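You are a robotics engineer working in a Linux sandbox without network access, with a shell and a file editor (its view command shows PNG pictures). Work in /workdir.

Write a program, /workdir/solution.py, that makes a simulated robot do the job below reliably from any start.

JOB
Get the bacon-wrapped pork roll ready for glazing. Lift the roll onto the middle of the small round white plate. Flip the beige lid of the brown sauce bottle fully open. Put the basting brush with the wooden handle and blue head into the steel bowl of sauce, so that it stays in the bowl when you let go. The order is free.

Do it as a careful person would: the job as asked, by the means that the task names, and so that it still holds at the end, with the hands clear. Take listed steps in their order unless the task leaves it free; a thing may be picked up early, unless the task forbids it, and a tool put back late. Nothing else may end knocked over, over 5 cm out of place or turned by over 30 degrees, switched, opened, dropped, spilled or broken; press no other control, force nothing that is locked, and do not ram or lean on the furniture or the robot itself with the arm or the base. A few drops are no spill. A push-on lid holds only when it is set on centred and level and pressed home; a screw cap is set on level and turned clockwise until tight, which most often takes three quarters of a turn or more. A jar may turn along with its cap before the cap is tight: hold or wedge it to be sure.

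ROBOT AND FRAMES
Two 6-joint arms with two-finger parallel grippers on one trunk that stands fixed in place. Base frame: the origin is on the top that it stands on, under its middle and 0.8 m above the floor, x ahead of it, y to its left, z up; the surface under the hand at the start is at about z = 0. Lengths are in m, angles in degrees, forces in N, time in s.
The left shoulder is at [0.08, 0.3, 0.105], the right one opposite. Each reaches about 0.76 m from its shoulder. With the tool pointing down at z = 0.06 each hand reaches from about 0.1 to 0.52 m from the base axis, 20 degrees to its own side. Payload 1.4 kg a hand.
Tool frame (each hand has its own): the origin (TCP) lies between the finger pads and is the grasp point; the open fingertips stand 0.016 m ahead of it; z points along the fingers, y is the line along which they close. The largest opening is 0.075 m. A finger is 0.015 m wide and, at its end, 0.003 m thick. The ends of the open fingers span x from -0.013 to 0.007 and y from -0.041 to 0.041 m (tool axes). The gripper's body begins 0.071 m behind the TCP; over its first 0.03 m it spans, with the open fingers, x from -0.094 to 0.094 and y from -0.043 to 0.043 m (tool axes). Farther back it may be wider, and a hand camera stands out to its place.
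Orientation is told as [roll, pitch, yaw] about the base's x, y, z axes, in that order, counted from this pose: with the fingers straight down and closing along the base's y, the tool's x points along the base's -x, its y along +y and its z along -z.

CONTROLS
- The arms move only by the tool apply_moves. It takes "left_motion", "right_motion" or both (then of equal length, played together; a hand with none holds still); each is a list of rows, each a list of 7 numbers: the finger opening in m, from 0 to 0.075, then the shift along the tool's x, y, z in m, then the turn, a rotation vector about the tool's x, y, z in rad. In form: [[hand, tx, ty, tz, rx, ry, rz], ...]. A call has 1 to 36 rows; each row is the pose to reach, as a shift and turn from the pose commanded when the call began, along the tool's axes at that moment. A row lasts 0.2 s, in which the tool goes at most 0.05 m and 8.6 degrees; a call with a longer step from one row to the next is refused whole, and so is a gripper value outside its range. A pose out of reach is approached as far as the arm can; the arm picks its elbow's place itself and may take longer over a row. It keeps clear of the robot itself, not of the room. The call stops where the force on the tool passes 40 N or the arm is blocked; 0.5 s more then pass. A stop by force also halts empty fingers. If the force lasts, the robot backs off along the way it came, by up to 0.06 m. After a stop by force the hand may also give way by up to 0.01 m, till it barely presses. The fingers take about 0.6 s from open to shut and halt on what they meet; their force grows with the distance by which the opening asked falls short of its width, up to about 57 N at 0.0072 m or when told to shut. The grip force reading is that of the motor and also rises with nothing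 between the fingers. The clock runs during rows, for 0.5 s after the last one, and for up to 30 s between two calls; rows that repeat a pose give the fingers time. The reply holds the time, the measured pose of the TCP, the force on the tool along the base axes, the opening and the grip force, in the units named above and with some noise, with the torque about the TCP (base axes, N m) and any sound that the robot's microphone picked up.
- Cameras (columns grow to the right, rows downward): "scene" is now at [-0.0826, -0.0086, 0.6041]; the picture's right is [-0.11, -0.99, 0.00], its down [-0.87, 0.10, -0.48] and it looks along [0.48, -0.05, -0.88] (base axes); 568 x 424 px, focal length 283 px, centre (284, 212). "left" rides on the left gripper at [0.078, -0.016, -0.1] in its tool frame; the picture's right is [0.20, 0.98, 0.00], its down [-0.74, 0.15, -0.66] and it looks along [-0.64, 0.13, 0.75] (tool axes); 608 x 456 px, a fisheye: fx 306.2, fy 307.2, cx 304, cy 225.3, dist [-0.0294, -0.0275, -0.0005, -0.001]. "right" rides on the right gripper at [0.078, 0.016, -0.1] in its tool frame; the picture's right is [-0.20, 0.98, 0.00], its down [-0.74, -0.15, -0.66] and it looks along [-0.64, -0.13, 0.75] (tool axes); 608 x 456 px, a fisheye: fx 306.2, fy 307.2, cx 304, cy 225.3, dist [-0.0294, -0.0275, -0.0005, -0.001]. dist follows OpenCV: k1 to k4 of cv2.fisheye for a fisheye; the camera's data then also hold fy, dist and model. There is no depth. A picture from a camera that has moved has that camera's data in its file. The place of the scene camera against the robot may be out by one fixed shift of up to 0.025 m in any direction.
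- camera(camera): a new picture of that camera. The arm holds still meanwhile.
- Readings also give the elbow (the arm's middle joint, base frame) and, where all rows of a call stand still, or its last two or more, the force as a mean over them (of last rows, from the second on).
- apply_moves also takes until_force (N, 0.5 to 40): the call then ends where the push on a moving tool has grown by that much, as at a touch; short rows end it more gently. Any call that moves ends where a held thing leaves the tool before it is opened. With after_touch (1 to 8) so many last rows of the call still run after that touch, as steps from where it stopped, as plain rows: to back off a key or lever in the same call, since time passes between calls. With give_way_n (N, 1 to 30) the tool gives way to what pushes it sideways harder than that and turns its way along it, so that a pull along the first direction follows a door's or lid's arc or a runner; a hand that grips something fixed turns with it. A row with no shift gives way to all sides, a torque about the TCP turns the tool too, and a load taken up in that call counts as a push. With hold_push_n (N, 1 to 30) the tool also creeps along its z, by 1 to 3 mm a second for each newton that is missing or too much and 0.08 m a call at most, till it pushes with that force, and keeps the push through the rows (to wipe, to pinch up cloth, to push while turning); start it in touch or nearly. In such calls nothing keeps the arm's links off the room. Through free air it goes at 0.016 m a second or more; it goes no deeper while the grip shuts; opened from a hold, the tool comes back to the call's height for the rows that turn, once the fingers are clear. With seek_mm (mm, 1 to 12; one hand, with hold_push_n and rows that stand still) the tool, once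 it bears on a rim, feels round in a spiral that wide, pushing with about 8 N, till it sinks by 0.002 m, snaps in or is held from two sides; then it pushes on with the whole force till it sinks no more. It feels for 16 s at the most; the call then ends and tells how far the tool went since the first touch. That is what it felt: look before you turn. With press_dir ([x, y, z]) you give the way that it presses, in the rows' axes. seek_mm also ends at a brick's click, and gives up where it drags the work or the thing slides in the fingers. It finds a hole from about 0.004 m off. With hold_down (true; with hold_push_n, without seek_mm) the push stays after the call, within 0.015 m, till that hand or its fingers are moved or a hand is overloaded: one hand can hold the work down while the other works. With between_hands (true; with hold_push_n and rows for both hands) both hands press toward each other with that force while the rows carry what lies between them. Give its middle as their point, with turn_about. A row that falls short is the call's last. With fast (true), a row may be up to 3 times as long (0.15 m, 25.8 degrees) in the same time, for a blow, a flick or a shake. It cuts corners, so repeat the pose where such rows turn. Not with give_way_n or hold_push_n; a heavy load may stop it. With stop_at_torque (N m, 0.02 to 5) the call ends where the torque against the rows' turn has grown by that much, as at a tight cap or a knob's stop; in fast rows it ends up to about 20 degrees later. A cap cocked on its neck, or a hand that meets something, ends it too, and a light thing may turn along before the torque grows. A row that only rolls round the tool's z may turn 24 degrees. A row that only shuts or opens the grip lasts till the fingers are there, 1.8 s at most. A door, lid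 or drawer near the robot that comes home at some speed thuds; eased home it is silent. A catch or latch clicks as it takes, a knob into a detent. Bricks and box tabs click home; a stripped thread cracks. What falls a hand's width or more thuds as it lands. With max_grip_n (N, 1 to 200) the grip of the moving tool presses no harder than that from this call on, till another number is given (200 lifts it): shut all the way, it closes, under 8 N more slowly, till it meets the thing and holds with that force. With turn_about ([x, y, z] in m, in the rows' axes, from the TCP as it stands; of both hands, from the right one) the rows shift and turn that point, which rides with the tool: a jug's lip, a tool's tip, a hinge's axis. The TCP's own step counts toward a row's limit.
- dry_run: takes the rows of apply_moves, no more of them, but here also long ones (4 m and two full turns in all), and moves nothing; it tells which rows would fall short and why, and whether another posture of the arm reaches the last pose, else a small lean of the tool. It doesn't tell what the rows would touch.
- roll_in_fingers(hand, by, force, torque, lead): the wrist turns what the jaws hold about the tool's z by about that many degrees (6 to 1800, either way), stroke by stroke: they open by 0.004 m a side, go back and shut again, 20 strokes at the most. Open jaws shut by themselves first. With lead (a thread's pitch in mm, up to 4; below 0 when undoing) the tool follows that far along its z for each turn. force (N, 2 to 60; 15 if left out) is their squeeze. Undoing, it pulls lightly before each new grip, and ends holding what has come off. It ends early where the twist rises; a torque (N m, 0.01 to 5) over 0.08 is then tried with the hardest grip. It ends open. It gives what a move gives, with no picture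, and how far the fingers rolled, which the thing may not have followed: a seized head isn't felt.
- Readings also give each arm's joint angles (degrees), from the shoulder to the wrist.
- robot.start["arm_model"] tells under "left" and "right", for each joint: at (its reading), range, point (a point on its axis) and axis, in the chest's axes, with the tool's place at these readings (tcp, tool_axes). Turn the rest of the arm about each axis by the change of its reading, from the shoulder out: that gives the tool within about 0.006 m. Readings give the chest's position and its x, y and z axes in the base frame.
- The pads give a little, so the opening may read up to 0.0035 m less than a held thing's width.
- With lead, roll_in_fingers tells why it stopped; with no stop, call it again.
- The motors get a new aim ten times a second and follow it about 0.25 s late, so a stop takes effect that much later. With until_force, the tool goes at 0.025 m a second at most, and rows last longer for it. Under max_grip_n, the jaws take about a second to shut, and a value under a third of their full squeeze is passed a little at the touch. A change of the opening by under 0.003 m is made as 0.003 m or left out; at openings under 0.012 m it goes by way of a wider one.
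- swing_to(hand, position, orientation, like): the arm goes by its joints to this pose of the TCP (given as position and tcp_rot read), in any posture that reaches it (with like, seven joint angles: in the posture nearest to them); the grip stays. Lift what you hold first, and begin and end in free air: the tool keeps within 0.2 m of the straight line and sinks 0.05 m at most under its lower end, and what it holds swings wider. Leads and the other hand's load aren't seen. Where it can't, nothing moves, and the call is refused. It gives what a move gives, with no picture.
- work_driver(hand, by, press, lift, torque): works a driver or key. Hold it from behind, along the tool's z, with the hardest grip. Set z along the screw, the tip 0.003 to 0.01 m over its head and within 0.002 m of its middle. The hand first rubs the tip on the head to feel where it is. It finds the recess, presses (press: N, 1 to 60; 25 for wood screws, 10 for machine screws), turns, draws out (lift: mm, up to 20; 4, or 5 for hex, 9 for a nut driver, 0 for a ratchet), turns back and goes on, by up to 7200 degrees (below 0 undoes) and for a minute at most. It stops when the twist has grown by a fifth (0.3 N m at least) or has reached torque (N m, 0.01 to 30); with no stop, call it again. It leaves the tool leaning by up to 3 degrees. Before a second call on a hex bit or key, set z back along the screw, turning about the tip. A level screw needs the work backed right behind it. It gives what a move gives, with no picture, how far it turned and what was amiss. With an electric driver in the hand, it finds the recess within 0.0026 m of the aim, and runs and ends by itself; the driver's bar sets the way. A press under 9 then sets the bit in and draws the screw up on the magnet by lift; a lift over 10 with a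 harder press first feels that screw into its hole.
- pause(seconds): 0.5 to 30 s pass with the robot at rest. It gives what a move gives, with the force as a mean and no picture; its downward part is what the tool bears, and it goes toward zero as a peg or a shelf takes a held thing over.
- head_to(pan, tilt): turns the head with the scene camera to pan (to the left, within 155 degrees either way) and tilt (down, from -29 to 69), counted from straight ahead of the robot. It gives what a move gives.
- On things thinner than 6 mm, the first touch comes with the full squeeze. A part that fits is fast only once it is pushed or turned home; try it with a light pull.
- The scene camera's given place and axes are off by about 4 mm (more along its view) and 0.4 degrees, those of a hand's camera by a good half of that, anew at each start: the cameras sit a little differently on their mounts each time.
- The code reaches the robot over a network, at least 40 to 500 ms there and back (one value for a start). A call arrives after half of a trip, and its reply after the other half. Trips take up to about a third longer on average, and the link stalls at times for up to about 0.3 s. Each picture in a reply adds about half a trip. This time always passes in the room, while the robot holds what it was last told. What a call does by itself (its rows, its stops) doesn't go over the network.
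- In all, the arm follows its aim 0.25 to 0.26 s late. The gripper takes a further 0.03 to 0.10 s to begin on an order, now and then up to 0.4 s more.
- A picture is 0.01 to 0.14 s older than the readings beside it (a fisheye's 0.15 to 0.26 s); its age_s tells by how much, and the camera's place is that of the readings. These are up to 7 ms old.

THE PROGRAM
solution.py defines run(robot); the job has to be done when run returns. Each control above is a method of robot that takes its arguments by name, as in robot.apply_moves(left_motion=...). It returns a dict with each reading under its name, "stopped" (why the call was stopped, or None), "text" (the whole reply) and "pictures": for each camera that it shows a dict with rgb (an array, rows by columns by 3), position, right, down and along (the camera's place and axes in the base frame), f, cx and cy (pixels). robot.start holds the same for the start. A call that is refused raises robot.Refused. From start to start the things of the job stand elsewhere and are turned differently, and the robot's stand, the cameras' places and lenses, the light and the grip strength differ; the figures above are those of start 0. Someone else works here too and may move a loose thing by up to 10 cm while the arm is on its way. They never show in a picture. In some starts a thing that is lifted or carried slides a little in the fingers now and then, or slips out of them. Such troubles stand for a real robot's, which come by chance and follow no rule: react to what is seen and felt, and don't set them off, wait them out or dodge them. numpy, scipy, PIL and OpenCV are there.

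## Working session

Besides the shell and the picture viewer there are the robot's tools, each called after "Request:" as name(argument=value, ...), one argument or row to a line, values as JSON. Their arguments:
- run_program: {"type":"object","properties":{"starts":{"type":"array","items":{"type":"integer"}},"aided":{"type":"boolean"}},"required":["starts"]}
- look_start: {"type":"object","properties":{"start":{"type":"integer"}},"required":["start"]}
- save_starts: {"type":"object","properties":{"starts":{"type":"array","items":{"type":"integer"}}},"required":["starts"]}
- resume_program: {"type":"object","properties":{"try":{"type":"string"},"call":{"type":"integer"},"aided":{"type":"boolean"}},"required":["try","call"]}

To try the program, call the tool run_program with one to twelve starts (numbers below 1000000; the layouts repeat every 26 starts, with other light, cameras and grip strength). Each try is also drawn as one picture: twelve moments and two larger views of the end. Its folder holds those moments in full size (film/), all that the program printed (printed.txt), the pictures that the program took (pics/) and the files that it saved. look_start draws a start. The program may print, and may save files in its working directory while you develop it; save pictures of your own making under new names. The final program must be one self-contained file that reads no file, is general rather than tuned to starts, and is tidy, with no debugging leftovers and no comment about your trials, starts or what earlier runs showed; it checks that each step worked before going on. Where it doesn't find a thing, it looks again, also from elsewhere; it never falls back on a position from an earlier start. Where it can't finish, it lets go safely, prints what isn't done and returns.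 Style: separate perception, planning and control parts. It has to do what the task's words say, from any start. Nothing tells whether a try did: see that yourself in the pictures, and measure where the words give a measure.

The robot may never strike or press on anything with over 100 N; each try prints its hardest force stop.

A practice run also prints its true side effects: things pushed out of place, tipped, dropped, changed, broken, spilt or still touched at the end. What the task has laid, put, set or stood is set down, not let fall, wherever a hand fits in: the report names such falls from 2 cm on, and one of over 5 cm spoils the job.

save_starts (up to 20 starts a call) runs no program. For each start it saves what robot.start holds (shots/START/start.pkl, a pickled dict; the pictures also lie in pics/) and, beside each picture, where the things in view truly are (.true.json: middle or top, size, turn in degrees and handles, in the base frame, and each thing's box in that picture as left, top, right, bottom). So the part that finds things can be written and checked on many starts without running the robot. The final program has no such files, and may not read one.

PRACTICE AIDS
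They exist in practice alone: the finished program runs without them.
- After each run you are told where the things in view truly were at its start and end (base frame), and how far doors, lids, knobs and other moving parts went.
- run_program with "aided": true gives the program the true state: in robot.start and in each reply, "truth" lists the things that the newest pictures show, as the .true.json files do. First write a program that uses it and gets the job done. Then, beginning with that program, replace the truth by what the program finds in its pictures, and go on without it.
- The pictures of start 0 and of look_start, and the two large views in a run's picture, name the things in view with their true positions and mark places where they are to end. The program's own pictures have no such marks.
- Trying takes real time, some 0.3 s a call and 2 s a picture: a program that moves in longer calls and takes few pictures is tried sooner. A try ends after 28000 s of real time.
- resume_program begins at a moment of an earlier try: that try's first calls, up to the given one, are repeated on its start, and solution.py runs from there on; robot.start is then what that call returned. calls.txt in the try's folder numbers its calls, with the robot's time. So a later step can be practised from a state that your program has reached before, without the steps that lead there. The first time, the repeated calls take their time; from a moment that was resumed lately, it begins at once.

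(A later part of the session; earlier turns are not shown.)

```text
truly, at the start (base frame, m): bacon-wrapped pork roll middle [0.438, 0.234, 0.043]; side plate top [0.38, -0.07, 0.006], turned -90.0 degrees; sauce flip lid middle [0.239, 0.05, 0.191], turned to -0.0 degrees (shut 0.0, open 150.0); pastry brush middle [0.251, -0.221, 0.022], turned -92.0 degrees; steel sauce bowl middle [0.44, -0.235, 0.026], turned -90.0 degrees; clear zip bag middle [0.466, 0.237, 0.02], its own corners [[0.355, 0.385, 0.02], [0.329, 0.113, 0.02], [0.578, 0.089, 0.02], [0.604, 0.361, 0.02]], 100% lying open; slab of sliced bacon middle [0.354, 0.424, 0.026]; shaker flap middle [0.539, 0.392, 0.167], turned to 62.0 degrees (shut 0.0, open 130.0); black sifter cap middle [0.542, 0.398, 0.145], turned -90.0 degrees; ham slice middle [0.487, -0.387, 0.003], its own corners [[0.437, -0.337, 0.003], [0.437, -0.437, 0.003], [0.537, -0.437, 0.003], [0.537, -0.337, 0.003]], 100% lying open; barbecue rub shaker middle [0.542, 0.398, 0.086], turned -90.0 degrees; pounded pork cutlet middle [0.376, -0.436, 0.007]; bacon wrapper middle [0.346, 0.448, 0.018], its own corners [[0.187, 0.49, 0.023], [0.229, 0.318, 0.0], [0.525, 0.415, 0.02], [0.382, 0.546, 0.07]], 99% lying open; white prep tray middle [0.485, -0.44, 0.008], turned -90.0 degrees; tongs middle [0.268, -0.436, 0.015], turned -90.0 degrees; bamboo cutting board middle [0.59, 0.237, 0.01], turned -92.0 degrees
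truly, at the end (base frame, m): bacon-wrapped pork roll middle [0.381, -0.075, 0.029]; side plate top [0.38, -0.07, 0.006], turned -90.0 degrees; sauce flip lid middle [0.281, 0.049, 0.195], turned to 150.0 degrees (shut 0.0, open 150.0); pastry brush middle [0.44, -0.179, 0.058], turned -90.0 degrees; steel sauce bowl middle [0.44, -0.235, 0.026], turned -90.0 degrees; tongs middle [0.268, -0.436, 0.015], turned -90.0 degrees; slab of sliced bacon middle [0.354, 0.424, 0.026]; bacon wrapper middle [0.346, 0.448, 0.018], its own corners [[0.187, 0.49, 0.023], [0.229, 0.318, 0.0], [0.525, 0.415, 0.02], [0.382, 0.546, 0.07]], 99% lying open; shaker flap middle [0.539, 0.392, 0.167], turned to 62.0 degrees (shut 0.0, open 130.0); pounded pork cutlet middle [0.376, -0.436, 0.007]; black sifter cap middle [0.542, 0.398, 0.145], turned -90.0 degrees; barbecue sauce bottle middle [0.24, 0.049, 0.093], turned -90.0 degrees; clear zip bag middle [0.466, 0.237, 0.02], its own corners [[0.356, 0.386, 0.02], [0.327, 0.114, 0.02], [0.576, 0.087, 0.02], [0.604, 0.36, 0.02]], 100% lying open; barbecue rub shaker middle [0.542, 0.398, 0.086], turned -90.0 degrees; ham slice middle [0.487, -0.387, 0.003], its own corners [[0.437, -0.337, 0.003], [0.437, -0.437, 0.003], [0.537, -0.437, 0.003], [0.537, -0.337, 0.003]], 100% lying open; white prep tray middle [0.485, -0.44, 0.008], turned -90.0 degrees
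truly, parts that move: sauce flip lid turns from 0 (shut) to 150 (open) degrees: -0 at the start, -0 to 150 on the way, 150 at the end; shaker flap turns from 0 (shut) to 130 (open) degrees: 62 at the start, 62 to 62 on the way, 62 at the end
All three steps are done.

start 58: the program ran to its end; ended at 231 s after 123 calls; force stops 0; side effects: none; picture: runs/030_start58/film.png
truly, at the start (base frame, m): bacon-wrapped pork roll middle [0.438, 0.284, 0.043]; side plate top [0.38, -0.02, 0.006], turned -90.0 degrees; sauce flip lid middle [0.239, 0.1, 0.191], turned to -0.0 degrees (shut 0.0, open 150.0); pastry brush middle [0.251, -0.171, 0.022], turned -92.0 degrees; steel sauce bowl middle [0.44, -0.185, 0.026], turned -90.0 degrees; clear zip bag middle [0.466, 0.287, 0.02], its own corners [[0.355, 0.435, 0.02], [0.329, 0.163, 0.02], [0.578, 0.139, 0.02], [0.604, 0.411, 0.02]], 100% lying open; pounded pork cutlet middle [0.376, -0.386, 0.007]; ham slice middle [0.487, -0.337, 0.003], its own corners [[0.437, -0.287, 0.003], [0.437, -0.387, 0.003], [0.537, -0.387, 0.003], [0.537, -0.287, 0.003]], 100% lying open; white prep tray middle [0.485, -0.39, 0.008], turned -90.0 degrees; tongs middle [0.268, -0.386, 0.015], turned -90.0 degrees; shaker flap middle [0.539, 0.442, 0.167], turned to 62.0 degrees (shut 0.0, open 130.0); slab of sliced bacon middle [0.354, 0.474, 0.026]; black sifter cap middle [0.542, 0.448, 0.145], turned -90.0 degrees; barbecue rub shaker middle [0.542, 0.448, 0.086], turned -90.0 degrees; Swiss cheese slice middle [0.487, -0.445, 0.003], its own corners [[0.442, -0.4, 0.003], [0.442, -0.49, 0.003], [0.532, -0.49, 0.003], [0.532, -0.4, 0.003]], 100% lying open; bamboo cutting board middle [0.59, 0.287, 0.01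], turned -92.0 degrees
truly, at the end (base frame, m): bacon-wrapped pork roll middle [0.379, -0.024, 0.029]; side plate top [0.38, -0.02, 0.006], turned -90.0 degrees; sauce flip lid middle [0.281, 0.1, 0.195], turned to 150.0 degrees (shut 0.0, open 150.0); pastry brush middle [0.442, -0.131, 0.057], turned -92.0 degrees; steel sauce bowl middle [0.44, -0.185, 0.026], turned -90.0 degrees; tongs middle [0.268, -0.386, 0.015], turned -90.0 degrees; barbecue sauce bottle middle [0.239, 0.1, 0.093], turned -90.0 degrees; pounded pork cutlet middle [0.376, -0.386, 0.007]; slab of sliced bacon middle [0.354, 0.474, 0.026]; clear zip bag middle [0.466, 0.287, 0.02], its own corners [[0.355, 0.436, 0.02], [0.328, 0.163, 0.02], [0.577, 0.138, 0.02], [0.604, 0.411, 0.02]], 100% lying open; bacon wrapper middle [0.346, 0.498, 0.018], its own corners [[0.187, 0.54, 0.023], [0.229, 0.368, 0.0], [0.525, 0.465, 0.02], [0.382, 0.596, 0.07]], 99% lying open; shaker flap middle [0.539, 0.442, 0.167], turned to 62.0 degrees (shut 0.0, open 130.0); black sifter cap middle [0.542, 0.448, 0.145], turned -90.0 degrees; ham slice middle [0.487, -0.337, 0.003], its own corners [[0.437, -0.287, 0.003], [0.437, -0.387, 0.003], [0.537, -0.387, 0.003], [0.537, -0.287, 0.003]], 100% lying open; white prep tray middle [0.485, -0.39, 0.008], turned -90.0 degrees; barbecue rub shaker middle [0.542, 0.448, 0.086], turned -90.0 degrees
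truly, parts that move: sauce flip lid turns from 0 (shut) to 150 (open) degrees: -0 at the start, -0 to 150 on the way, 150 at the end; shaker flap turns from 0 (shut) to 130 (open) degrees: 62 at the start, 62 to 62 on the way, 62 at the end
All three steps are done.

start 59: the program ran to its end; ended at 1243 s after 612 calls; force stops 0; side effects: none; picture: runs/030_start59/film.png
truly, at the start (base frame, m): bacon-wrapped pork roll middle [0.438, 0.184, 0.043]; side plate top [0.38, -0.12, 0.006], turned -90.0 degrees; sauce flip lid middle [0.239, 0.0, 0.191], turned to -0.0 degrees (shut 0.0, open 150.0); pastry brush middle [0.251, -0.271, 0.022], turned -92.0 degrees; steel sauce bowl middle [0.44, -0.285, 0.026], turned -90.0 degrees; slab of sliced bacon middle [0.354, 0.374, 0.026]; black sifter cap middle [0.542, 0.348, 0.145], turned -90.0 degrees; barbecue rub shaker middle [0.542, 0.348, 0.086], turned -90.0 degrees; bacon wrapper middle [0.346, 0.398, 0.018], its own corners [[0.187, 0.44, 0.023], [0.229, 0.268, 0.0], [0.525, 0.365, 0.02], [0.382, 0.496, 0.07]], 99% lying open; clear zip bag middle [0.466, 0.187, 0.02], its own corners [[0.355, 0.335, 0.02], [0.329, 0.063, 0.02], [0.578, 0.039, 0.02], [0.604, 0.311, 0.02]], 100% lying open; ham slice middle [0.487, -0.437, 0.003], its own corners [[0.437, -0.387, 0.003], [0.437, -0.487, 0.003], [0.537, -0.487, 0.003], [0.537, -0.387, 0.003]], 100% lying open; side plate middle [0.38, -0.12, 0.01], turned -90.0 degrees; pounded pork cutlet middle [0.376, -0.486, 0.007]; white prep tray middle [0.485, -0.49, 0.008], turned -90.0 degrees; tongs middle [0.268, -0.486, 0.015], turned -90.0 degrees; bamboo cutting board middle [0.59, 0.187, 0.01], turned -92.0 degrees
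truly, at the end (base frame, m): bacon-wrapped pork roll middle [0.377, -0.121, 0.029]; side plate top [0.38, -0.12, 0.006], turned -90.0 degrees; sauce flip lid middle [0.231, -0.002, 0.191], turned to -0.0 degrees (shut 0.0, open 150.0); pastry brush middle [0.251, -0.271, 0.022], turned -92.0 degrees; steel sauce bowl middle [0.44, -0.285, 0.026], turned -90.0 degrees; slab of sliced bacon middle [0.354, 0.374, 0.026]; bacon wrapper middle [0.346, 0.398, 0.018], its own corners [[0.187, 0.44, 0.023], [0.229, 0.268, 0.0], [0.525, 0.365, 0.02], [0.382, 0.496, 0.07]], 99% lying open; shaker flap middle [0.539, 0.342, 0.167], turned to 62.0 degrees (shut 0.0, open 130.0); black sifter cap middle [0.542, 0.348, 0.145], turned -90.0 degrees; tongs middle [0.268, -0.486, 0.015], turned -90.0 degrees; barbecue rub shaker middle [0.542, 0.348, 0.086], turned -90.0 degrees; clear zip bag middle [0.464, 0.186, 0.02], its own corners [[0.355, 0.336, 0.02], [0.326, 0.063, 0.02], [0.574, 0.037, 0.02], [0.603, 0.309, 0.02]], 100% lying open; pounded pork cutlet middle [0.376, -0.486, 0.007]; side plate middle [0.38, -0.12, 0.01], turned -90.0 degrees; barbecue sauce bottle middle [0.232, -0.002, 0.093], turned -99.0 degrees; ham slice middle [0.487, -0.437, 0.003], its own corners [[0.437, -0.387, 0.003], [0.437, -0.487, 0.003], [0.537, -0.487, 0.003], [0.537, -0.387, 0.003]], 100% lying open
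truly, parts that move: sauce flip lid turns from 0 (shut) to 150 (open) degrees: -0 at the start, -0 to -0 on the way, -0 at the end; shaker flap turns from 0 (shut) to 130 (open) degrees: 62 at the start, 62 to 62 on the way, 62 at the end
Brush into the bowl: the brush does not stay in its place.
Brush into the bowl: the brush does not stay in its place.
Brush into the bowl: the brush does not stay in its place.
Brush into the bowl: the brush does not stay in its place.
Brush into the bowl: the brush does not stay in its place.
Brush into the bowl: the brush does not stay in its place.
Brush into the bowl: the brush does not stay in its place.
Lid open: the bottle has moved.
Lid open: the bottle has moved.
Lid open: the bottle has moved.
Lid open: the bottle has moved.
Lid open: the bottle is no longer where it was.
Lid open: the lid is not fully open.
Lid open: the bottle is no longer where it was.
Brush into the bowl: the brush does not stay in its place.
Brush into the bowl: the brush does not stay in its place.
Brush into the bowl: the brush does not stay in its place.
Brush into the bowl: the brush does not stay in its place.
Brush into the bowl: the brush does not stay in its place.
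Brush into the bowl: the brush does not stay in its place.
Brush into the bowl: the brush does not stay in its place.
Not done: Brush into the bowl; Lid open.

start 60: the program ran to its end; ended at 240 s after 126 calls; force stops 0; side effects: none; picture: runs/030_start60/film.png
truly, at the start (base frame, m): bacon-wrapped pork roll middle [0.438, 0.234, 0.043]; side plate top [0.38, -0.07, 0.006], turned -90.0 degrees; sauce flip lid middle [0.239, 0.05, 0.191], turned to -0.0 degrees (shut 0.0, open 150.0); pastry brush middle [0.251, -0.221, 0.022], turned -92.0 degrees; steel sauce bowl middle [0.44, -0.235, 0.026], turned -90.0 degrees; clear zip bag middle [0.466, 0.237, 0.02], its own corners [[0.355, 0.385, 0.02], [0.329, 0.113, 0.02], [0.578, 0.089, 0.02], [0.604, 0.361, 0.02]], 100% lying open; slab of sliced bacon middle [0.354, 0.424, 0.026]; shaker flap middle [0.539, 0.392, 0.167], turned to 62.0 degrees (shut 0.0, open 130.0); black sifter cap middle [0.542, 0.398, 0.145], turned -90.0 degrees; barbecue rub shaker middle [0.542, 0.398, 0.086], turned -90.0 degrees; ham slice middle [0.487, -0.387, 0.003], its own corners [[0.437, -0.337, 0.003], [0.437, -0.437, 0.003], [0.537, -0.437, 0.003], [0.537, -0.337, 0.003]], 100% lying open; bacon wrapper middle [0.346, 0.448, 0.018], its own corners [[0.187, 0.49, 0.023], [0.229, 0.318, 0.0], [0.525, 0.415, 0.02], [0.382, 0.546, 0.07]], 99% lying open; pounded pork cutlet middle [0.376, -0.436, 0.007]; white prep tray middle [0.485, -0.44, 0.008], turned -90.0 degrees; tongs middle [0.268, -0.436, 0.015], turned -90.0 degrees; bamboo cutting board middle [0.59, 0.237, 0.01], turned -92.0 degrees
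truly, at the end (base frame, m): bacon-wrapped pork roll middle [0.382, -0.069, 0.029]; side plate top [0.38, -0.07, 0.006], turned -90.0 degrees; sauce flip lid middle [0.282, 0.049, 0.195], turned to 150.0 degrees (shut 0.0, open 150.0); pastry brush middle [0.441, -0.18, 0.057], turned -90.0 degrees; steel sauce bowl middle [0.44, -0.235, 0.026], turned -90.0 degrees; slab of sliced bacon middle [0.354, 0.424, 0.026]; tongs middle [0.268, -0.436, 0.015], turned -90.0 degrees; bacon wrapper middle [0.346, 0.448, 0.018], its own corners [[0.187, 0.49, 0.023], [0.229, 0.318, 0.0], [0.525, 0.415, 0.02], [0.382, 0.546, 0.07]], 99% lying open; shaker flap middle [0.539, 0.392, 0.167], turned to 62.0 degrees (shut 0.0, open 130.0); black sifter cap middle [0.542, 0.398, 0.145], turned -90.0 degrees; pounded pork cutlet middle [0.376, -0.436, 0.007]; clear zip bag middle [0.466, 0.237, 0.02], its own corners [[0.355, 0.385, 0.02], [0.329, 0.112, 0.02], [0.578, 0.089, 0.02], [0.604, 0.362, 0.02]], 100% lying open; barbecue sauce bottle middle [0.24, 0.05, 0.093], turned -91.0 degrees; barbecue rub shaker middle [0.542, 0.398, 0.086], turned -90.0 degrees; ham slice middle [0.487, -0.387, 0.003], its own corners [[0.437, -0.337, 0.003], [0.437, -0.437, 0.003], [0.537, -0.437, 0.003], [0.537, -0.337, 0.003]], 100% lying open; white prep tray middle [0.485, -0.44, 0.008], turned -90.0 degrees
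truly, parts that move: sauce flip lid turns from 0 (shut) to 150 (open) degrees: -0 at the start, -0 to 150 on the way, 150 at the end; shaker flap turns from 0 (shut) to 130 (open) degrees: 62 at the start, 62 to 62 on the way, 62 at the end
All three steps are done.

start 61: the program ran to its end; ended at 228 s after 130 calls; force stops 0; side effects: none; picture: runs/030_start61/film.png
truly, at the start (base frame, m): bacon-wrapped pork roll middle [0.438, 0.284, 0.043]; side plate top [0.38, -0.02, 0.006], turned -90.0 degrees; sauce flip lid middle [0.239, 0.1, 0.191], turned to -0.0 degrees (shut 0.0, open 150.0); pastry brush middle [0.251, -0.171, 0.022], turned -92.0 degrees; steel sauce bowl middle [0.44, -0.185, 0.026], turned -90.0 degrees; clear zip bag middle [0.466, 0.287, 0.02], its own corners [[0.355, 0.435, 0.02], [0.329, 0.163, 0.02], [0.578, 0.139, 0.02], [0.604, 0.411, 0.02]], 100% lying open; pounded pork cutlet middle [0.376, -0.386, 0.007]; ham slice middle [0.487, -0.337, 0.003], its own corners [[0.437, -0.287, 0.003], [0.437, -0.387, 0.003], [0.537, -0.387, 0.003], [0.537, -0.287, 0.003]], 100% lying open; white prep tray middle [0.485, -0.39, 0.008], turned -90.0 degrees; tongs middle [0.268, -0.386, 0.015], turned -90.0 degrees; shaker flap middle [0.539, 0.442, 0.167], turned to 62.0 degrees (shut 0.0, open 130.0); slab of sliced bacon middle [0.354, 0.474, 0.026]; black sifter cap middle [0.542, 0.448, 0.145], turned -90.0 degrees; barbecue rub shaker middle [0.542, 0.448, 0.086], turned -90.0 degrees; Swiss cheese slice middle [0.487, -0.445, 0.003], its own corners [[0.442, -0.4, 0.003], [0.442, -0.49, 0.003], [0.532, -0.49, 0.003], [0.532, -0.4, 0.003]], 100% lying open; bamboo cutting board middle [0.59, 0.287, 0.01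], turned -92.0 degrees
truly, at the end (base frame, m): bacon-wrapped pork roll middle [0.379, -0.023, 0.029]; side plate top [0.38, -0.02, 0.006], turned -90.0 degrees; sauce flip lid middle [0.28, 0.101, 0.195], turned to 150.0 degrees (shut 0.0, open 150.0); pastry brush middle [0.44, -0.13, 0.057], turned -90.0 degrees; steel sauce bowl middle [0.44, -0.185, 0.026], turned -90.0 degrees; tongs middle [0.268, -0.386, 0.015], turned -90.0 degrees; barbecue sauce bottle middle [0.239, 0.1, 0.093], turned -89.0 degrees; pounded pork cutlet middle [0.376, -0.386, 0.007]; slab of sliced bacon middle [0.354, 0.474, 0.026]; bacon wrapper middle [0.346, 0.498, 0.018], its own corners [[0.187, 0.54, 0.023], [0.229, 0.368, 0.0], [0.525, 0.465, 0.02], [0.382, 0.596, 0.07]], 99% lying open; shaker flap middle [0.539, 0.442, 0.167], turned to 62.0 degrees (shut 0.0, open 130.0); clear zip bag middle [0.466, 0.287, 0.02], its own corners [[0.355, 0.435, 0.02], [0.328, 0.163, 0.02], [0.577, 0.138, 0.02], [0.604, 0.411, 0.02]], 100% lying open; black sifter cap middle [0.542, 0.448, 0.145], turned -90.0 degrees; ham slice middle [0.487, -0.337, 0.003], its own corners [[0.437, -0.287, 0.003], [0.437, -0.387, 0.003], [0.537, -0.387, 0.003], [0.537, -0.287, 0.003]], 100% lying open; white prep tray middle [0.485, -0.39, 0.008], turned -90.0 degrees; barbecue rub shaker middle [0.542, 0.448, 0.086], turned -90.0 degrees
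truly, parts that move: sauce flip lid turns from 0 (shut) to 150 (open) degrees: -0 at the start, -0 to 150 on the way, 150 at the end; shaker flap turns from 0 (shut) to 130 (open) degrees: 62 at the start, 62 to 62 on the way, 62 at the end
All three steps are done.
```

```bash
cd /workdir; ls; ls runs/030_start59; wc -l src/*.py; cat runs/030_start59/printed.txt | head -80
```

```text
__pycache__
cal
dev
mk.sh
pics
runs
shots
solution.py
src
src_bak023
start0
view
calls.txt
film
film.png
log.txt
pics
printed.txt
solution.py
v001.pkl
v002.pkl
v003.pkl
v004.pkl
v005.pkl
v006.pkl
v007.pkl
v008.pkl
v009.pkl
v010.pkl
v011.pkl
v012.pkl
v013.pkl
v014.pkl
v015.pkl
v016.pkl
v017.pkl
v018.pkl
v019.pkl
v020.pkl
v021.pkl
v022.pkl
v023.pkl
v024.pkl
v025.pkl
v026.pkl
v027.pkl
v028.pkl
v029.pkl
v030.pkl
v031.pkl
v032.pkl
v033.pkl
v034.pkl
v035.pkl
v036.pkl
v037.pkl
v038.pkl
v039.pkl
v040.pkl
v041.pkl
v042.pkl
v043.pkl
v044.pkl
v045.pkl
v046.pkl
v047.pkl
v048.pkl
v049.pkl
v050.pkl
v051.pkl
v052.pkl
v053.pkl
v054.pkl
v055.pkl
v056.pkl
v057.pkl
v058.pkl
v059.pkl
v060.pkl
v061.pkl
v062.pkl
v063.pkl
v064.pkl
v065.pkl
v066.pkl
v067.pkl
v068.pkl
v069.pkl
v070.pkl
v071.pkl
v072.pkl
v073.pkl
v074.pkl
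v075.pkl
v076.pkl
v077.pkl
v078.pkl
v079.pkl
v080.pkl
v081.pkl
v082.pkl
v083.pkl
v084.pkl
v085.pkl
v086.pkl
v087.pkl
v088.pkl
v089.pkl
v090.pkl
v091.pkl
v092.pkl
v093.pkl
v094.pkl
v095.pkl
v096.pkl
v097.pkl
v098.pkl
v099.pkl
v100.pkl
v101.pkl
v102.pkl
v103.pkl
v104.pkl
v105.pkl
v106.pkl
v107.pkl
v108.pkl
v109.pkl
v110.pkl
v111.pkl
v112.pkl
v113.pkl
v114.pkl
v115.pkl
v116.pkl
v117.pkl
v118.pkl
v119.pkl
v120.pkl
v121.pkl
v122.pkl
v123.pkl
v124.pkl
v125.pkl
v126.pkl
v127.pkl
v128.pkl
v129.pkl
v130.pkl
v131.pkl
v132.pkl
v133.pkl
v134.pkl
v135.pkl
v136.pkl
v137.pkl
v138.pkl
v139.pkl
v140.pkl
v141.pkl
v142.pkl
v143.pkl
v144.pkl
v145.pkl
v146.pkl
v147.pkl
v148.pkl
v149.pkl
v150.pkl
v151.pkl
v152.pkl
v153.pkl
v154.pkl
v155.pkl
v156.pkl
v157.pkl
v158.pkl
v159.pkl
v160.pkl
v161.pkl
v162.pkl
v163.pkl
v164.pkl
v165.pkl
v166.pkl
v167.pkl
v168.pkl
v169.pkl
v170.pkl
v171.pkl
v172.pkl
v173.pkl
v174.pkl
v175.pkl
v176.pkl
v177.pkl
v178.pkl
v179.pkl
v180.pkl
v181.pkl
v182.pkl
v183.pkl
v184.pkl
v185.pkl
v186.pkl
v187.pkl
v188.pkl
v189.pkl
v190.pkl
v191.pkl
v192.pkl
v193.pkl
v194.pkl
v195.pkl
v196.pkl
v197.pkl
v198.pkl
v199.pkl
v200.pkl
v201.pkl
v202.pkl
v203.pkl
v204.pkl
v205.pkl
v206.pkl
v207.pkl
v208.pkl
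v209.pkl
v210.pkl
v211.pkl
v212.pkl
v213.pkl
v214.pkl
v215.pkl
v216.pkl
v217.pkl
v218.pkl
v219.pkl
v220.pkl
v221.pkl
v222.pkl
v223.pkl
v224.pkl
v225.pkl
   252 src/1_geometry.py
   195 src/2_calibration.py
   731 src/3_perception.py
   184 src/4_control.py
   445 src/5_planning.py
   379 src/6_jobs.py
  2186 total
Brush into the bowl: the brush does not stay in its place.
Brush into the bowl: the brush does not stay in its place.
Brush into the bowl: the brush does not stay in its place.
Brush into the bowl: the brush does not stay in its place.
Brush into the bowl: the brush does not stay in its place.
Brush into the bowl: the brush does not stay in its place.
Brush into the bowl: the brush does not stay in its place.
Lid open: the bottle has moved.
Lid open: the bottle has moved.
Lid open: the bottle has moved.
Lid open: the bottle has moved.
Lid open: the bottle is no longer where it was.
Lid open: the lid is not fully open.
Lid open: the bottle is no longer where it was.
Brush into the bowl: the brush does not stay in its place.
Brush into the bowl: the brush does not stay in its place.
Brush into the bowl: the brush does not stay in its place.
Brush into the bowl: the brush does not stay in its place.
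Brush into the bowl: the brush does not stay in its place.
Brush into the bowl: the brush does not stay in its place.
Brush into the bowl: the brush does not stay in its place.
Not done: Brush into the bowl; Lid open.
```

```bash
cd /workdir; cat src/1_geometry.py src/2_calibration.py
```

```text
"""Roll onto the plate, brush into the sauce bowl, sauce lid flipped open.

Parts: geometry, calibration, perception, control, planning, the three jobs.
Poses are (position, rotation matrix) in the base frame; m, N and degrees.
"""
from collections import namedtuple
from copy import copy
from itertools import combinations, permutations, product

import cv2
import numpy as np
from scipy import ndimage
from scipy.optimize import least_squares
from scipy.spatial import cKDTree
from scipy.spatial.distance import cdist
from scipy.spatial.transform import Rotation

HANDS = ("left", "right")
UP = np.array([0.0, 0.0, 1.0])
TOOL_DOWN = np.diag([-1.0, 1.0, -1.0])
FULL_OPENING = 0.075
TIP_AHEAD = 0.016
# Sections through a finger in the tool frame: z, least x, greatest x, thickness.
FINGER_SECTIONS = [(0.0165, -0.003, 0.006, 0.0025), (0.0, -0.013, 0.0075, 0.006),
                   (-0.02, -0.026, 0.0075, 0.016), (-0.035, -0.04, 0.0075, 0.024),
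                   (-0.045, -0.06, 0.0075, 0.028), (-0.052, -0.096, 0.0075, 0.028),
                   (-0.066, -0.096, 0.0075, 0.028)]


class Trouble(Exception):
    """A step cannot be carried on as planned."""


class OutOfReach(Trouble):
    """There is no pose for a step."""


# ---------------------------------------------------------------------------
# Geometry
# ---------------------------------------------------------------------------

def unit(v):
    v = np.asarray(v, float)
    return v / np.maximum(np.linalg.norm(v, axis=-1, keepdims=True), 1e-12)


def turn(axis, degrees):
    return cv2.Rodrigues(unit(axis) * np.radians(degrees))[0]


def angle_between(rot_a, rot_b):
    return np.degrees(np.arccos(np.clip((np.trace(rot_a.T @ rot_b) - 1) / 2, -1, 1)))


def wrap(degrees, period=360.0):
    return (degrees + period / 2) % period - period / 2


def heading(v):
    return np.degrees(np.arctan2(v[1], v[0]))


def level(degrees):
    """The horizontal unit vector with that heading."""
    return np.array([np.cos(np.radians(degrees)), np.sin(np.radians(degrees)), 0.0])


def at_height(p, z):
    return np.array([p[0], p[1], z], float)


def flat_distance(a, b):
    return float(np.hypot(a[0] - b[0], a[1] - b[1]))


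def pointing(azimuth, dip, spin=0.0):
    """Tool rotation with the fingers toward `azimuth` and `dip` below the horizontal."""
    return turn(UP, azimuth) @ turn([0, 1, 0], dip - 90) @ TOOL_DOWN @ turn(UP, spin)


def compose(outer, inner):
    return outer[0] + outer[1] @ inner[0], outer[1] @ inner[1]


def invert(pose):
    return -pose[1].T @ pose[0], pose[1].T


def moved(pose, by):
    return pose[0] + by, pose[1]


def backed(pose, distance):
    """The tool pose drawn back along its fingers."""
    return moved(pose, -distance * pose[1][:, 2])


def circle(centre, radius, count):
    a = np.linspace(0, 2 * np.pi, count, endpoint=False)
    return np.asarray(centre) + radius * np.c_[np.cos(a), np.sin(a), np.zeros(count)]


def straight(start, end, step, degrees):
    """Evenly spaced poses after `start` up to `end`."""
    spin = Rotation.from_matrix(start[1].T @ end[1]).as_rotvec()
    count = max(np.linalg.norm(end[0] - start[0]) / step,
                np.degrees(np.linalg.norm(spin)) / degrees)
    count = max(1, int(np.ceil(count)))
    return [(start[0] + (end[0] - start[0]) * k / count,
             start[1] @ cv2.Rodrigues(spin * k / count)[0]) for k in range(1, count + 1)]


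def beads(start, end, radius, count):
    """Spheres along a line, as rows of x, y, z, radius."""
    return np.c_[np.linspace(start, end, count), np.full(count, radius)]


def placed(spheres, pose):
    return np.c_[pose[0] + spheres[:, :3] @ pose[1].T, spheres[:, 3]]


def sphere_gap(a, b):
    return float((cdist(a[:, :3], b[:, :3]) - a[:, 3:] - b[:, 3]).min())


def column_gap(spheres, tops, radius):
    """Distance from spheres to upright cylinders, given by the middles of their tops."""
    tops = np.atleast_2d(tops)
    out = cdist(spheres[:, :2], tops[:, :2]) - radius
    above = spheres[:, 2:3] - tops[:, 2]
    distance = np.hypot(np.maximum(out, 0), np.maximum(above, 0)) + np.minimum(np.maximum(out, above), 0)
    return float((distance - spheres[:, 3:]).min(initial=1.0))


def hidden(eye, points, spheres):
    """Which points lie behind one of the spheres, seen from `eye`."""
    rays, centres = points - eye, spheres[:, :3] - eye
    share = np.clip(rays @ centres.T / (rays ** 2).sum(1, keepdims=True), 0, 1)
    return (np.linalg.norm(share[..., None] * rays[:, None] - centres, axis=-1) < spheres[:, 3]).any(1)


class Chain:
    """Kinematics of one arm."""

    JOINTS = [0, 1, 3, 4, 5, 6]

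    def __init__(self, start, hand):
        model = start["arm_model"][hand]
        chest = np.array(start["chest position"])
        axes = np.array(start["chest axes"]).T
        self.reference = np.array(model["at"])[self.JOINTS]
        self.low, self.high = np.array(model["range"])[self.JOINTS].T
        self.points = np.array(model["point"])[self.JOINTS] @ axes.T + chest
        self.axes = unit(np.array(model["axis"])[self.JOINTS] @ axes.T)
        self.tcp = axes @ model["tcp"] + chest
        self.tool = Rotation.from_matrix(axes @ np.array(model["tool_axes"]).T).as_matrix()

    def links(self, q):
        """The tool's pose, and a point on each joint's axis with that axis."""
        rot, shift = np.eye(3), np.zeros(3)
        points, axes = [], []
        for point, axis, angle in zip(self.points, self.axes, np.radians(q - self.reference)):
            points.append(rot @ point + shift)
            axes.append(rot @ axis)
            step = cv2.Rodrigues(axis * angle)[0]
            shift = shift + rot @ (point - step @ point)
            rot = rot @ step
        return rot @ self.tcp + shift, rot @ self.tool, np.array(points), np.array(axes)

    def forward(self, q):
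        return self.links(q)[:2]

    def inverse(self, pose, q):
        """The joint angles nearest to `q` that give `pose`, limits aside; None if out of reach."""
        for _ in range(40):
            p, rot, points, axes = self.links(q)
            error = np.r_[pose[0] - p, 0.2 * cv2.Rodrigues(pose[1] @ rot.T)[0].ravel()]
            if np.linalg.norm(error) < 5e-5:
                return q
            jac = np.vstack([np.cross(axes, p - points).T, 0.2 * axes.T])
            step = np.degrees(np.linalg.solve(jac.T @ jac + 2e-5 * np.eye(6), jac.T @ error))
            q = q + step * min(1.0, 20 / np.abs(step).max())
        return None

    def slack(self, q):
        """Degrees to the nearest joint limit."""
        return float(np.min(np.minimum(q - self.low, self.high - q)))


class View:
    """A picture with its camera's model and pose."""

    def __init__(self, picture, camera="scene", pose=None):
        self.camera = camera
        self.rgb = np.asarray(picture["rgb"])
        self.focal = np.array([picture["f"], picture.get("fy", picture["f"])], float)
        self.centre = np.array([picture["cx"], picture["cy"]]) - 0.5
        self.dist = picture["dist"] if picture.get("model") == "fisheye" else None
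        axes = np.column_stack([picture["right"], picture["down"], picture["along"]])
        told = np.array(picture["position"], float), Rotation.from_matrix(axes).as_matrix()
        self.position, self.rot = told if pose is None else pose
        self.grey = np.full(3, 90.0)
        self.maps = {}
        self.usable = np.ones(self.rgb.shape[:2], bool)
        if self.dist is not None:
            rows, cols = np.indices(self.usable.shape)
            self.usable = np.hypot(cols - self.centre[0], rows - self.centre[1]) < 0.96 * self.focal[0]

    def _bend(self, theta):
        k, t = self.dist, theta * theta
        return theta * (1 + t * (k[0] + t * (k[1] + t * (k[2] + t * k[3]))))

    def pixels_of_local(self, p):
        if self.dist is None:
            return p[..., :2] / np.maximum(p[..., 2:], 1e-4) * self.focal + self.centre
        r = np.maximum(np.hypot(p[..., 0], p[..., 1]), 1e-9)
        theta = np.arctan2(r, p[..., 2])
        bent = np.where(theta < 1.4, self._bend(theta), 4.0)
        return p[..., :2] * (bent / r)[..., None] * self.focal + self.centre

    def local_rays(self, pixels):
        m = (np.asarray(pixels, float) - self.centre) / self.focal
        if self.dist is None:
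            return unit(np.concatenate([m, np.ones_like(m[..., :1])], -1))
        r = np.maximum(np.linalg.norm(m, axis=-1, keepdims=True), 1e-9)
        table = np.linspace(0, 1.4, 700)
        theta = np.interp(r, self._bend(table), table)
        return np.concatenate([m * np.sin(theta) / r, np.cos(theta)], -1)

    def pixels(self, points):
        return self.pixels_of_local((np.asarray(points, float) - self.position) @ self.rot)

    def scale(self, point):
        """Pixels per metre at that point."""
        return self.focal[0] / np.linalg.norm(point - self.position)

    def sees(self, pixels):
        col, row = np.moveaxis(np.round(np.clip(pixels, -9, 9999)).astype(int), -1, 0)
        height, width = self.usable.shape
        inside = (col >= 1) & (col < width - 1) & (row >= 1) & (row < height - 1)
        return inside & self.usable[np.clip(row, 0, height - 1), np.clip(col, 0, width - 1)]

    def without(self, spheres):
        """The same view, less what these spheres cover."""
        covered = np.zeros(self.usable.shape, np.uint8)
        for sphere in spheres[(spheres[:, :3] - self.position) @ self.rot[:, 2] > 0.03]:
            col, row = np.round(self.pixels(sphere[:3])).astype(int).tolist()
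            cv2.circle(covered, (col, row), int(2 + 1.25 * sphere[3] * self.scale(sphere[:3])), 1, -1)
        view = copy(self)
        view.usable = self.usable & (covered == 0)
        return view


# ---------------------------------------------------------------------------
# Calibration: joint offsets and camera mounts, from the hands' own pictures
# ---------------------------------------------------------------------------

VISIBLE_TIP = np.array([0.0046, 0.0391, 0.016])
MATCHES_PER_PAIR = 40


def read_pose(reply, hand):
    rot = Rotation.from_euler("xyz", reply[hand + "_tcp_rot"], degrees=True).as_matrix()
    return np.array(reply[hand + "_position"], float), rot @ TOOL_DOWN


class HandModel:
    """Where a hand and its camera truly are, given the motor readings."""

    SPREAD = np.array([1.2, 1.2, 1.2, 3, 2, 4, 0.004, 0.004, 0.004, 0.3, 0.3, 0.3])

    def __init__(self, start, hand):
        self.hand = hand
        self.chain = Chain(start, hand)
        self.lens = View(start["pictures"][hand])
        p, rot = read_pose(start, hand)
        self.told_mount = rot.T @ (self.lens.position - p), rot.T @ self.lens.rot
        self.errors = np.zeros(12)

    @property
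    def offsets(self):
        return self.errors[:6]

    def motor_angles(self, reply):
        q = np.array(reply[self.hand + "_joint angles"])[Chain.JOINTS]
        finer = self.chain.inverse(read_pose(reply, self.hand), q)
        return q if finer is None or np.abs(finer - q).max() > 1 else finer

    def tool_pose(self, q):
        return self.chain.forward(q + self.offsets)

    def mount(self):
        return (self.told_mount[0] + self.errors[6:9],
                self.told_mount[1] @ cv2.Rodrigues(np.radians(self.errors[9:]))[0])

    def camera_pose(self, q):
        (p, rot), (place, axes) = self.tool_pose(q), self.mount()
        return p + rot @ place, rot @ axes

    def pixels_of_tool(self, points):
        place, axes = self.mount()
        return self.lens.pixels_of_local((np.asarray(points) - place) @ axes)

    def tip_pixels(self):
        return self.pixels_of_tool([VISIBLE_TIP * [1, -1, 1], VISIBLE_TIP])

    def gripper_mask(self, opening):
        """Pixels that the hand's own fingers and body cover."""
        mask = np.zeros(self.lens.usable.shape, np.uint8)
        for side in (-1, 1):
            rings = [np.array([[x, side * (y + opening / 2), z] for x in (back, front)
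                               for y in (-0.0008, thick + 0.0008)])
                     for z, back, front, thick in FINGER_SECTIONS[:-1]]
            for pair in zip(rings, rings[1:]):
                corners = np.round(self.pixels_of_tool(np.vstack(pair))).astype(np.int32)
                cv2.fillConvexPoly(mask, cv2.convexHull(corners), 1)
        mask[int(self.pixels_of_tool([-0.09, 0, -0.05])[1]):] = 1
        return mask.astype(bool)


def find_fingertips(greys, expected):
    """Pixels of the two open fingertips: what stays dark in all of a hand's pictures."""
    stack = np.percentile(greys, 80, axis=0).astype(np.float32)
    tips = []
    for (col, row), lean in zip(np.round(expected).astype(int), (0.25, -0.25)):
        corner = np.array([col - 30, row - 25])
        patch = stack[corner[1]:corner[1] + 65, corner[0]:corner[0] + 60]
        patch = cv2.resize(patch, None, fx=4, fy=4, interpolation=cv2.INTER_CUBIC)
        dark = np.percentile(patch[-100:], 6)
        bright = np.percentile(patch[:60], 25)
        labels, count = ndimage.label(patch < (dark + bright) / 2)
        if count == 0 or bright < 1.3 * dark:
            return None
        rows, cols = np.nonzero(labels == np.argmax(np.bincount(labels.ravel())[1:]) + 1)
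        reach = lean * cols - rows
        end = reach > reach.max() - 6
        tips.append(corner + (np.array([cols[end].mean(), rows[end].mean()]) + 0.5) / 4 - 0.5)
    tips = np.array(tips)
    return tips if np.abs(tips - expected).max() < 20 else None


class Calibration:
    """Fits both hand models to features seen from several postures."""

    def __init__(self, models):
        self.models = models
        self.sift = cv2.SIFT_create(1200, contrastThreshold=0.015)
        self.shots = []
        self.matches = []
        self.pairs = []

    def add(self, q, view):
        grey = cv2.cvtColor(view.rgb, cv2.COLOR_RGB2GRAY)
        keys, codes = self.sift.detectAndCompute(grey, view.usable.astype(np.uint8))
        if len(keys) < 30:
            return
        rays = view.local_rays(np.array([key.pt for key in keys]) - 0.25)
        for index, other in enumerate(self.shots):
            ours, theirs, ratio = np.array([(best.queryIdx, best.trainIdx, best.distance / (second.distance + 1))
                                            for best, second in cv2.BFMatcher().knnMatch(codes, other["codes"], 2)]).T
            a, b = rays[ours.astype(int)], other["rays"][theirs.astype(int)]
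            self.matches.append((len(self.shots), index, a[ratio < 0.8], b[ratio < 0.8]))
            a, b = self._consistent(a[ratio < 0.72], b[ratio < 0.72])
            if len(a):
                self.pairs.append((len(self.shots), index, a, b))
        self.shots.append({"hand": view.camera, "q": q, "grey": grey, "rays": rays, "codes": codes})

    @staticmethod
    def _consistent(a, b):
        """Some of the matched rays that agree on one motion of the camera."""
        if len(a) < 20:
            return [], []
        _, inliers = cv2.findEssentialMat(a[:, :2] / a[:, 2:], b[:, :2] / b[:, 2:], np.eye(3),
                                          cv2.RANSAC, 0.999, 0.004)
        if inliers is None or inliers.sum() < 16:
            return [], []
        keep = np.flatnonzero(inliers)
        keep = keep[np.unique(np.linspace(0, len(keep) - 1, MATCHES_PER_PAIR).astype(int))]
        return a[keep], b[keep]

    def tie(self, places):
        """Adds that the hands mean the same point by these places, one for each hand."""
        hands = [shot["hand"] for shot in self.shots]
        rays = [unit((places[hand] - p) @ rot)[None] for hand, (p, rot) in zip(hands, self._camera_poses())]
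        self.pairs += [(a, b, rays[a], rays[b]) for a, b in combinations(range(len(rays)), 2)
                       if hands[a] != hands[b] and min(rays[a][0, 2], rays[b][0, 2]) > 0.5]

    def _camera_poses(self):
        return [self.models[shot["hand"]].camera_pose(shot["q"]) for shot in self.shots]

    def solve(self):
        """Updates the models; returns the median misfit in pixels."""
        if len(self.pairs) < 8:
            return np.inf
        first = np.concatenate([[pair[0]] * len(pair[2]) for pair in self.pairs])
        second = np.concatenate([[pair[1]] * len(pair[2]) for pair in self.pairs])
        rays_a = np.vstack([pair[2] for pair in self.pairs])
        rays_b = np.vstack([pair[3] for pair in self.pairs])
        tips = {}
        for hand, model in self.models.items():
            greys = [shot["grey"] for shot in self.shots if shot["hand"] == hand]
            found = find_fingertips(greys, model.tip_pixels()) if len(greys) > 3 else None
            if found is not None:
                tips[hand] = found

        def misfit(x):
            for model, errors in zip(self.models.values(), x.reshape(-1, 12)):
                model.errors = errors * model.SPREAD
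            places, rots = (np.array(part) for part in zip(*self._camera_poses()))
            a = np.einsum("nij,nj->ni", rots[first], rays_a)
            b = np.einsum("nij,nj->ni", rots[second], rays_b)
            base = places[second] - places[first]
            normal_a, normal_b = np.cross(base, a), np.cross(base, b)
            scale = np.sqrt((normal_a ** 2 + normal_b ** 2).sum(1) + 1e-12)
            return self.models["left"].lens.focal[0] * (normal_a * b).sum(1) / scale

        def residuals(x, softness):
            off = misfit(x)
            robust = np.sign(off) * softness * np.sqrt(np.log1p((off / softness) ** 2))
            anchors = [8 * (self.models[hand].tip_pixels() - seen).ravel()
                       for hand, seen in tips.items()]
            return np.concatenate([robust, 3 * x, *anchors])

        x = np.concatenate([model.errors / model.SPREAD for model in self.models.values()])
        for softness in (6.0, 1.0):
            x = least_squares(residuals, x, args=(softness,), max_nfev=15, ftol=1e-4).x
        return float(np.median(np.abs(misfit(x))))

    def landmarks(self):
        """Points in the room on which at least three pairs of pictures agree."""
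        poses = self._camera_poses()
        found = [np.zeros((0, 4))]
        for number, (first, second, rays_a, rays_b) in enumerate(self.matches):
            (from_a, rot_a), (from_b, rot_b) = poses[first], poses[second]
            a, b = rays_a @ rot_a.T, rays_b @ rot_b.T
            normal = np.cross(a, b)
            parallax = (normal ** 2).sum(1) + 1e-12
            range_a = (np.cross(from_b - from_a, b) * normal).sum(1) / parallax
            range_b = (np.cross(from_b - from_a, a) * normal).sum(1) / parallax
            on_a, on_b = from_a + a * range_a[:, None], from_b + b * range_b[:, None]
            good = ((np.linalg.norm(on_a - on_b, axis=1) < 0.003) & (parallax > 0.015)
                    & (np.minimum(range_a, range_b) > 0.08))
            found.append(np.c_[on_a[good], np.full(good.sum(), number)])
        found = np.vstack(found)
        groups = cKDTree(found[:, :3]).query_ball_point(found[:, :3], 0.008)
        return found[np.array([len(set(found[group, 3])) >= 3 for group in groups], bool), :3]
```

Request:
save_starts(
  starts=[59],
)

```text
shots/59: start.pkl, pics/000_scene.true.json, pics/000_right.true.json, pics/000_left.true.json
```

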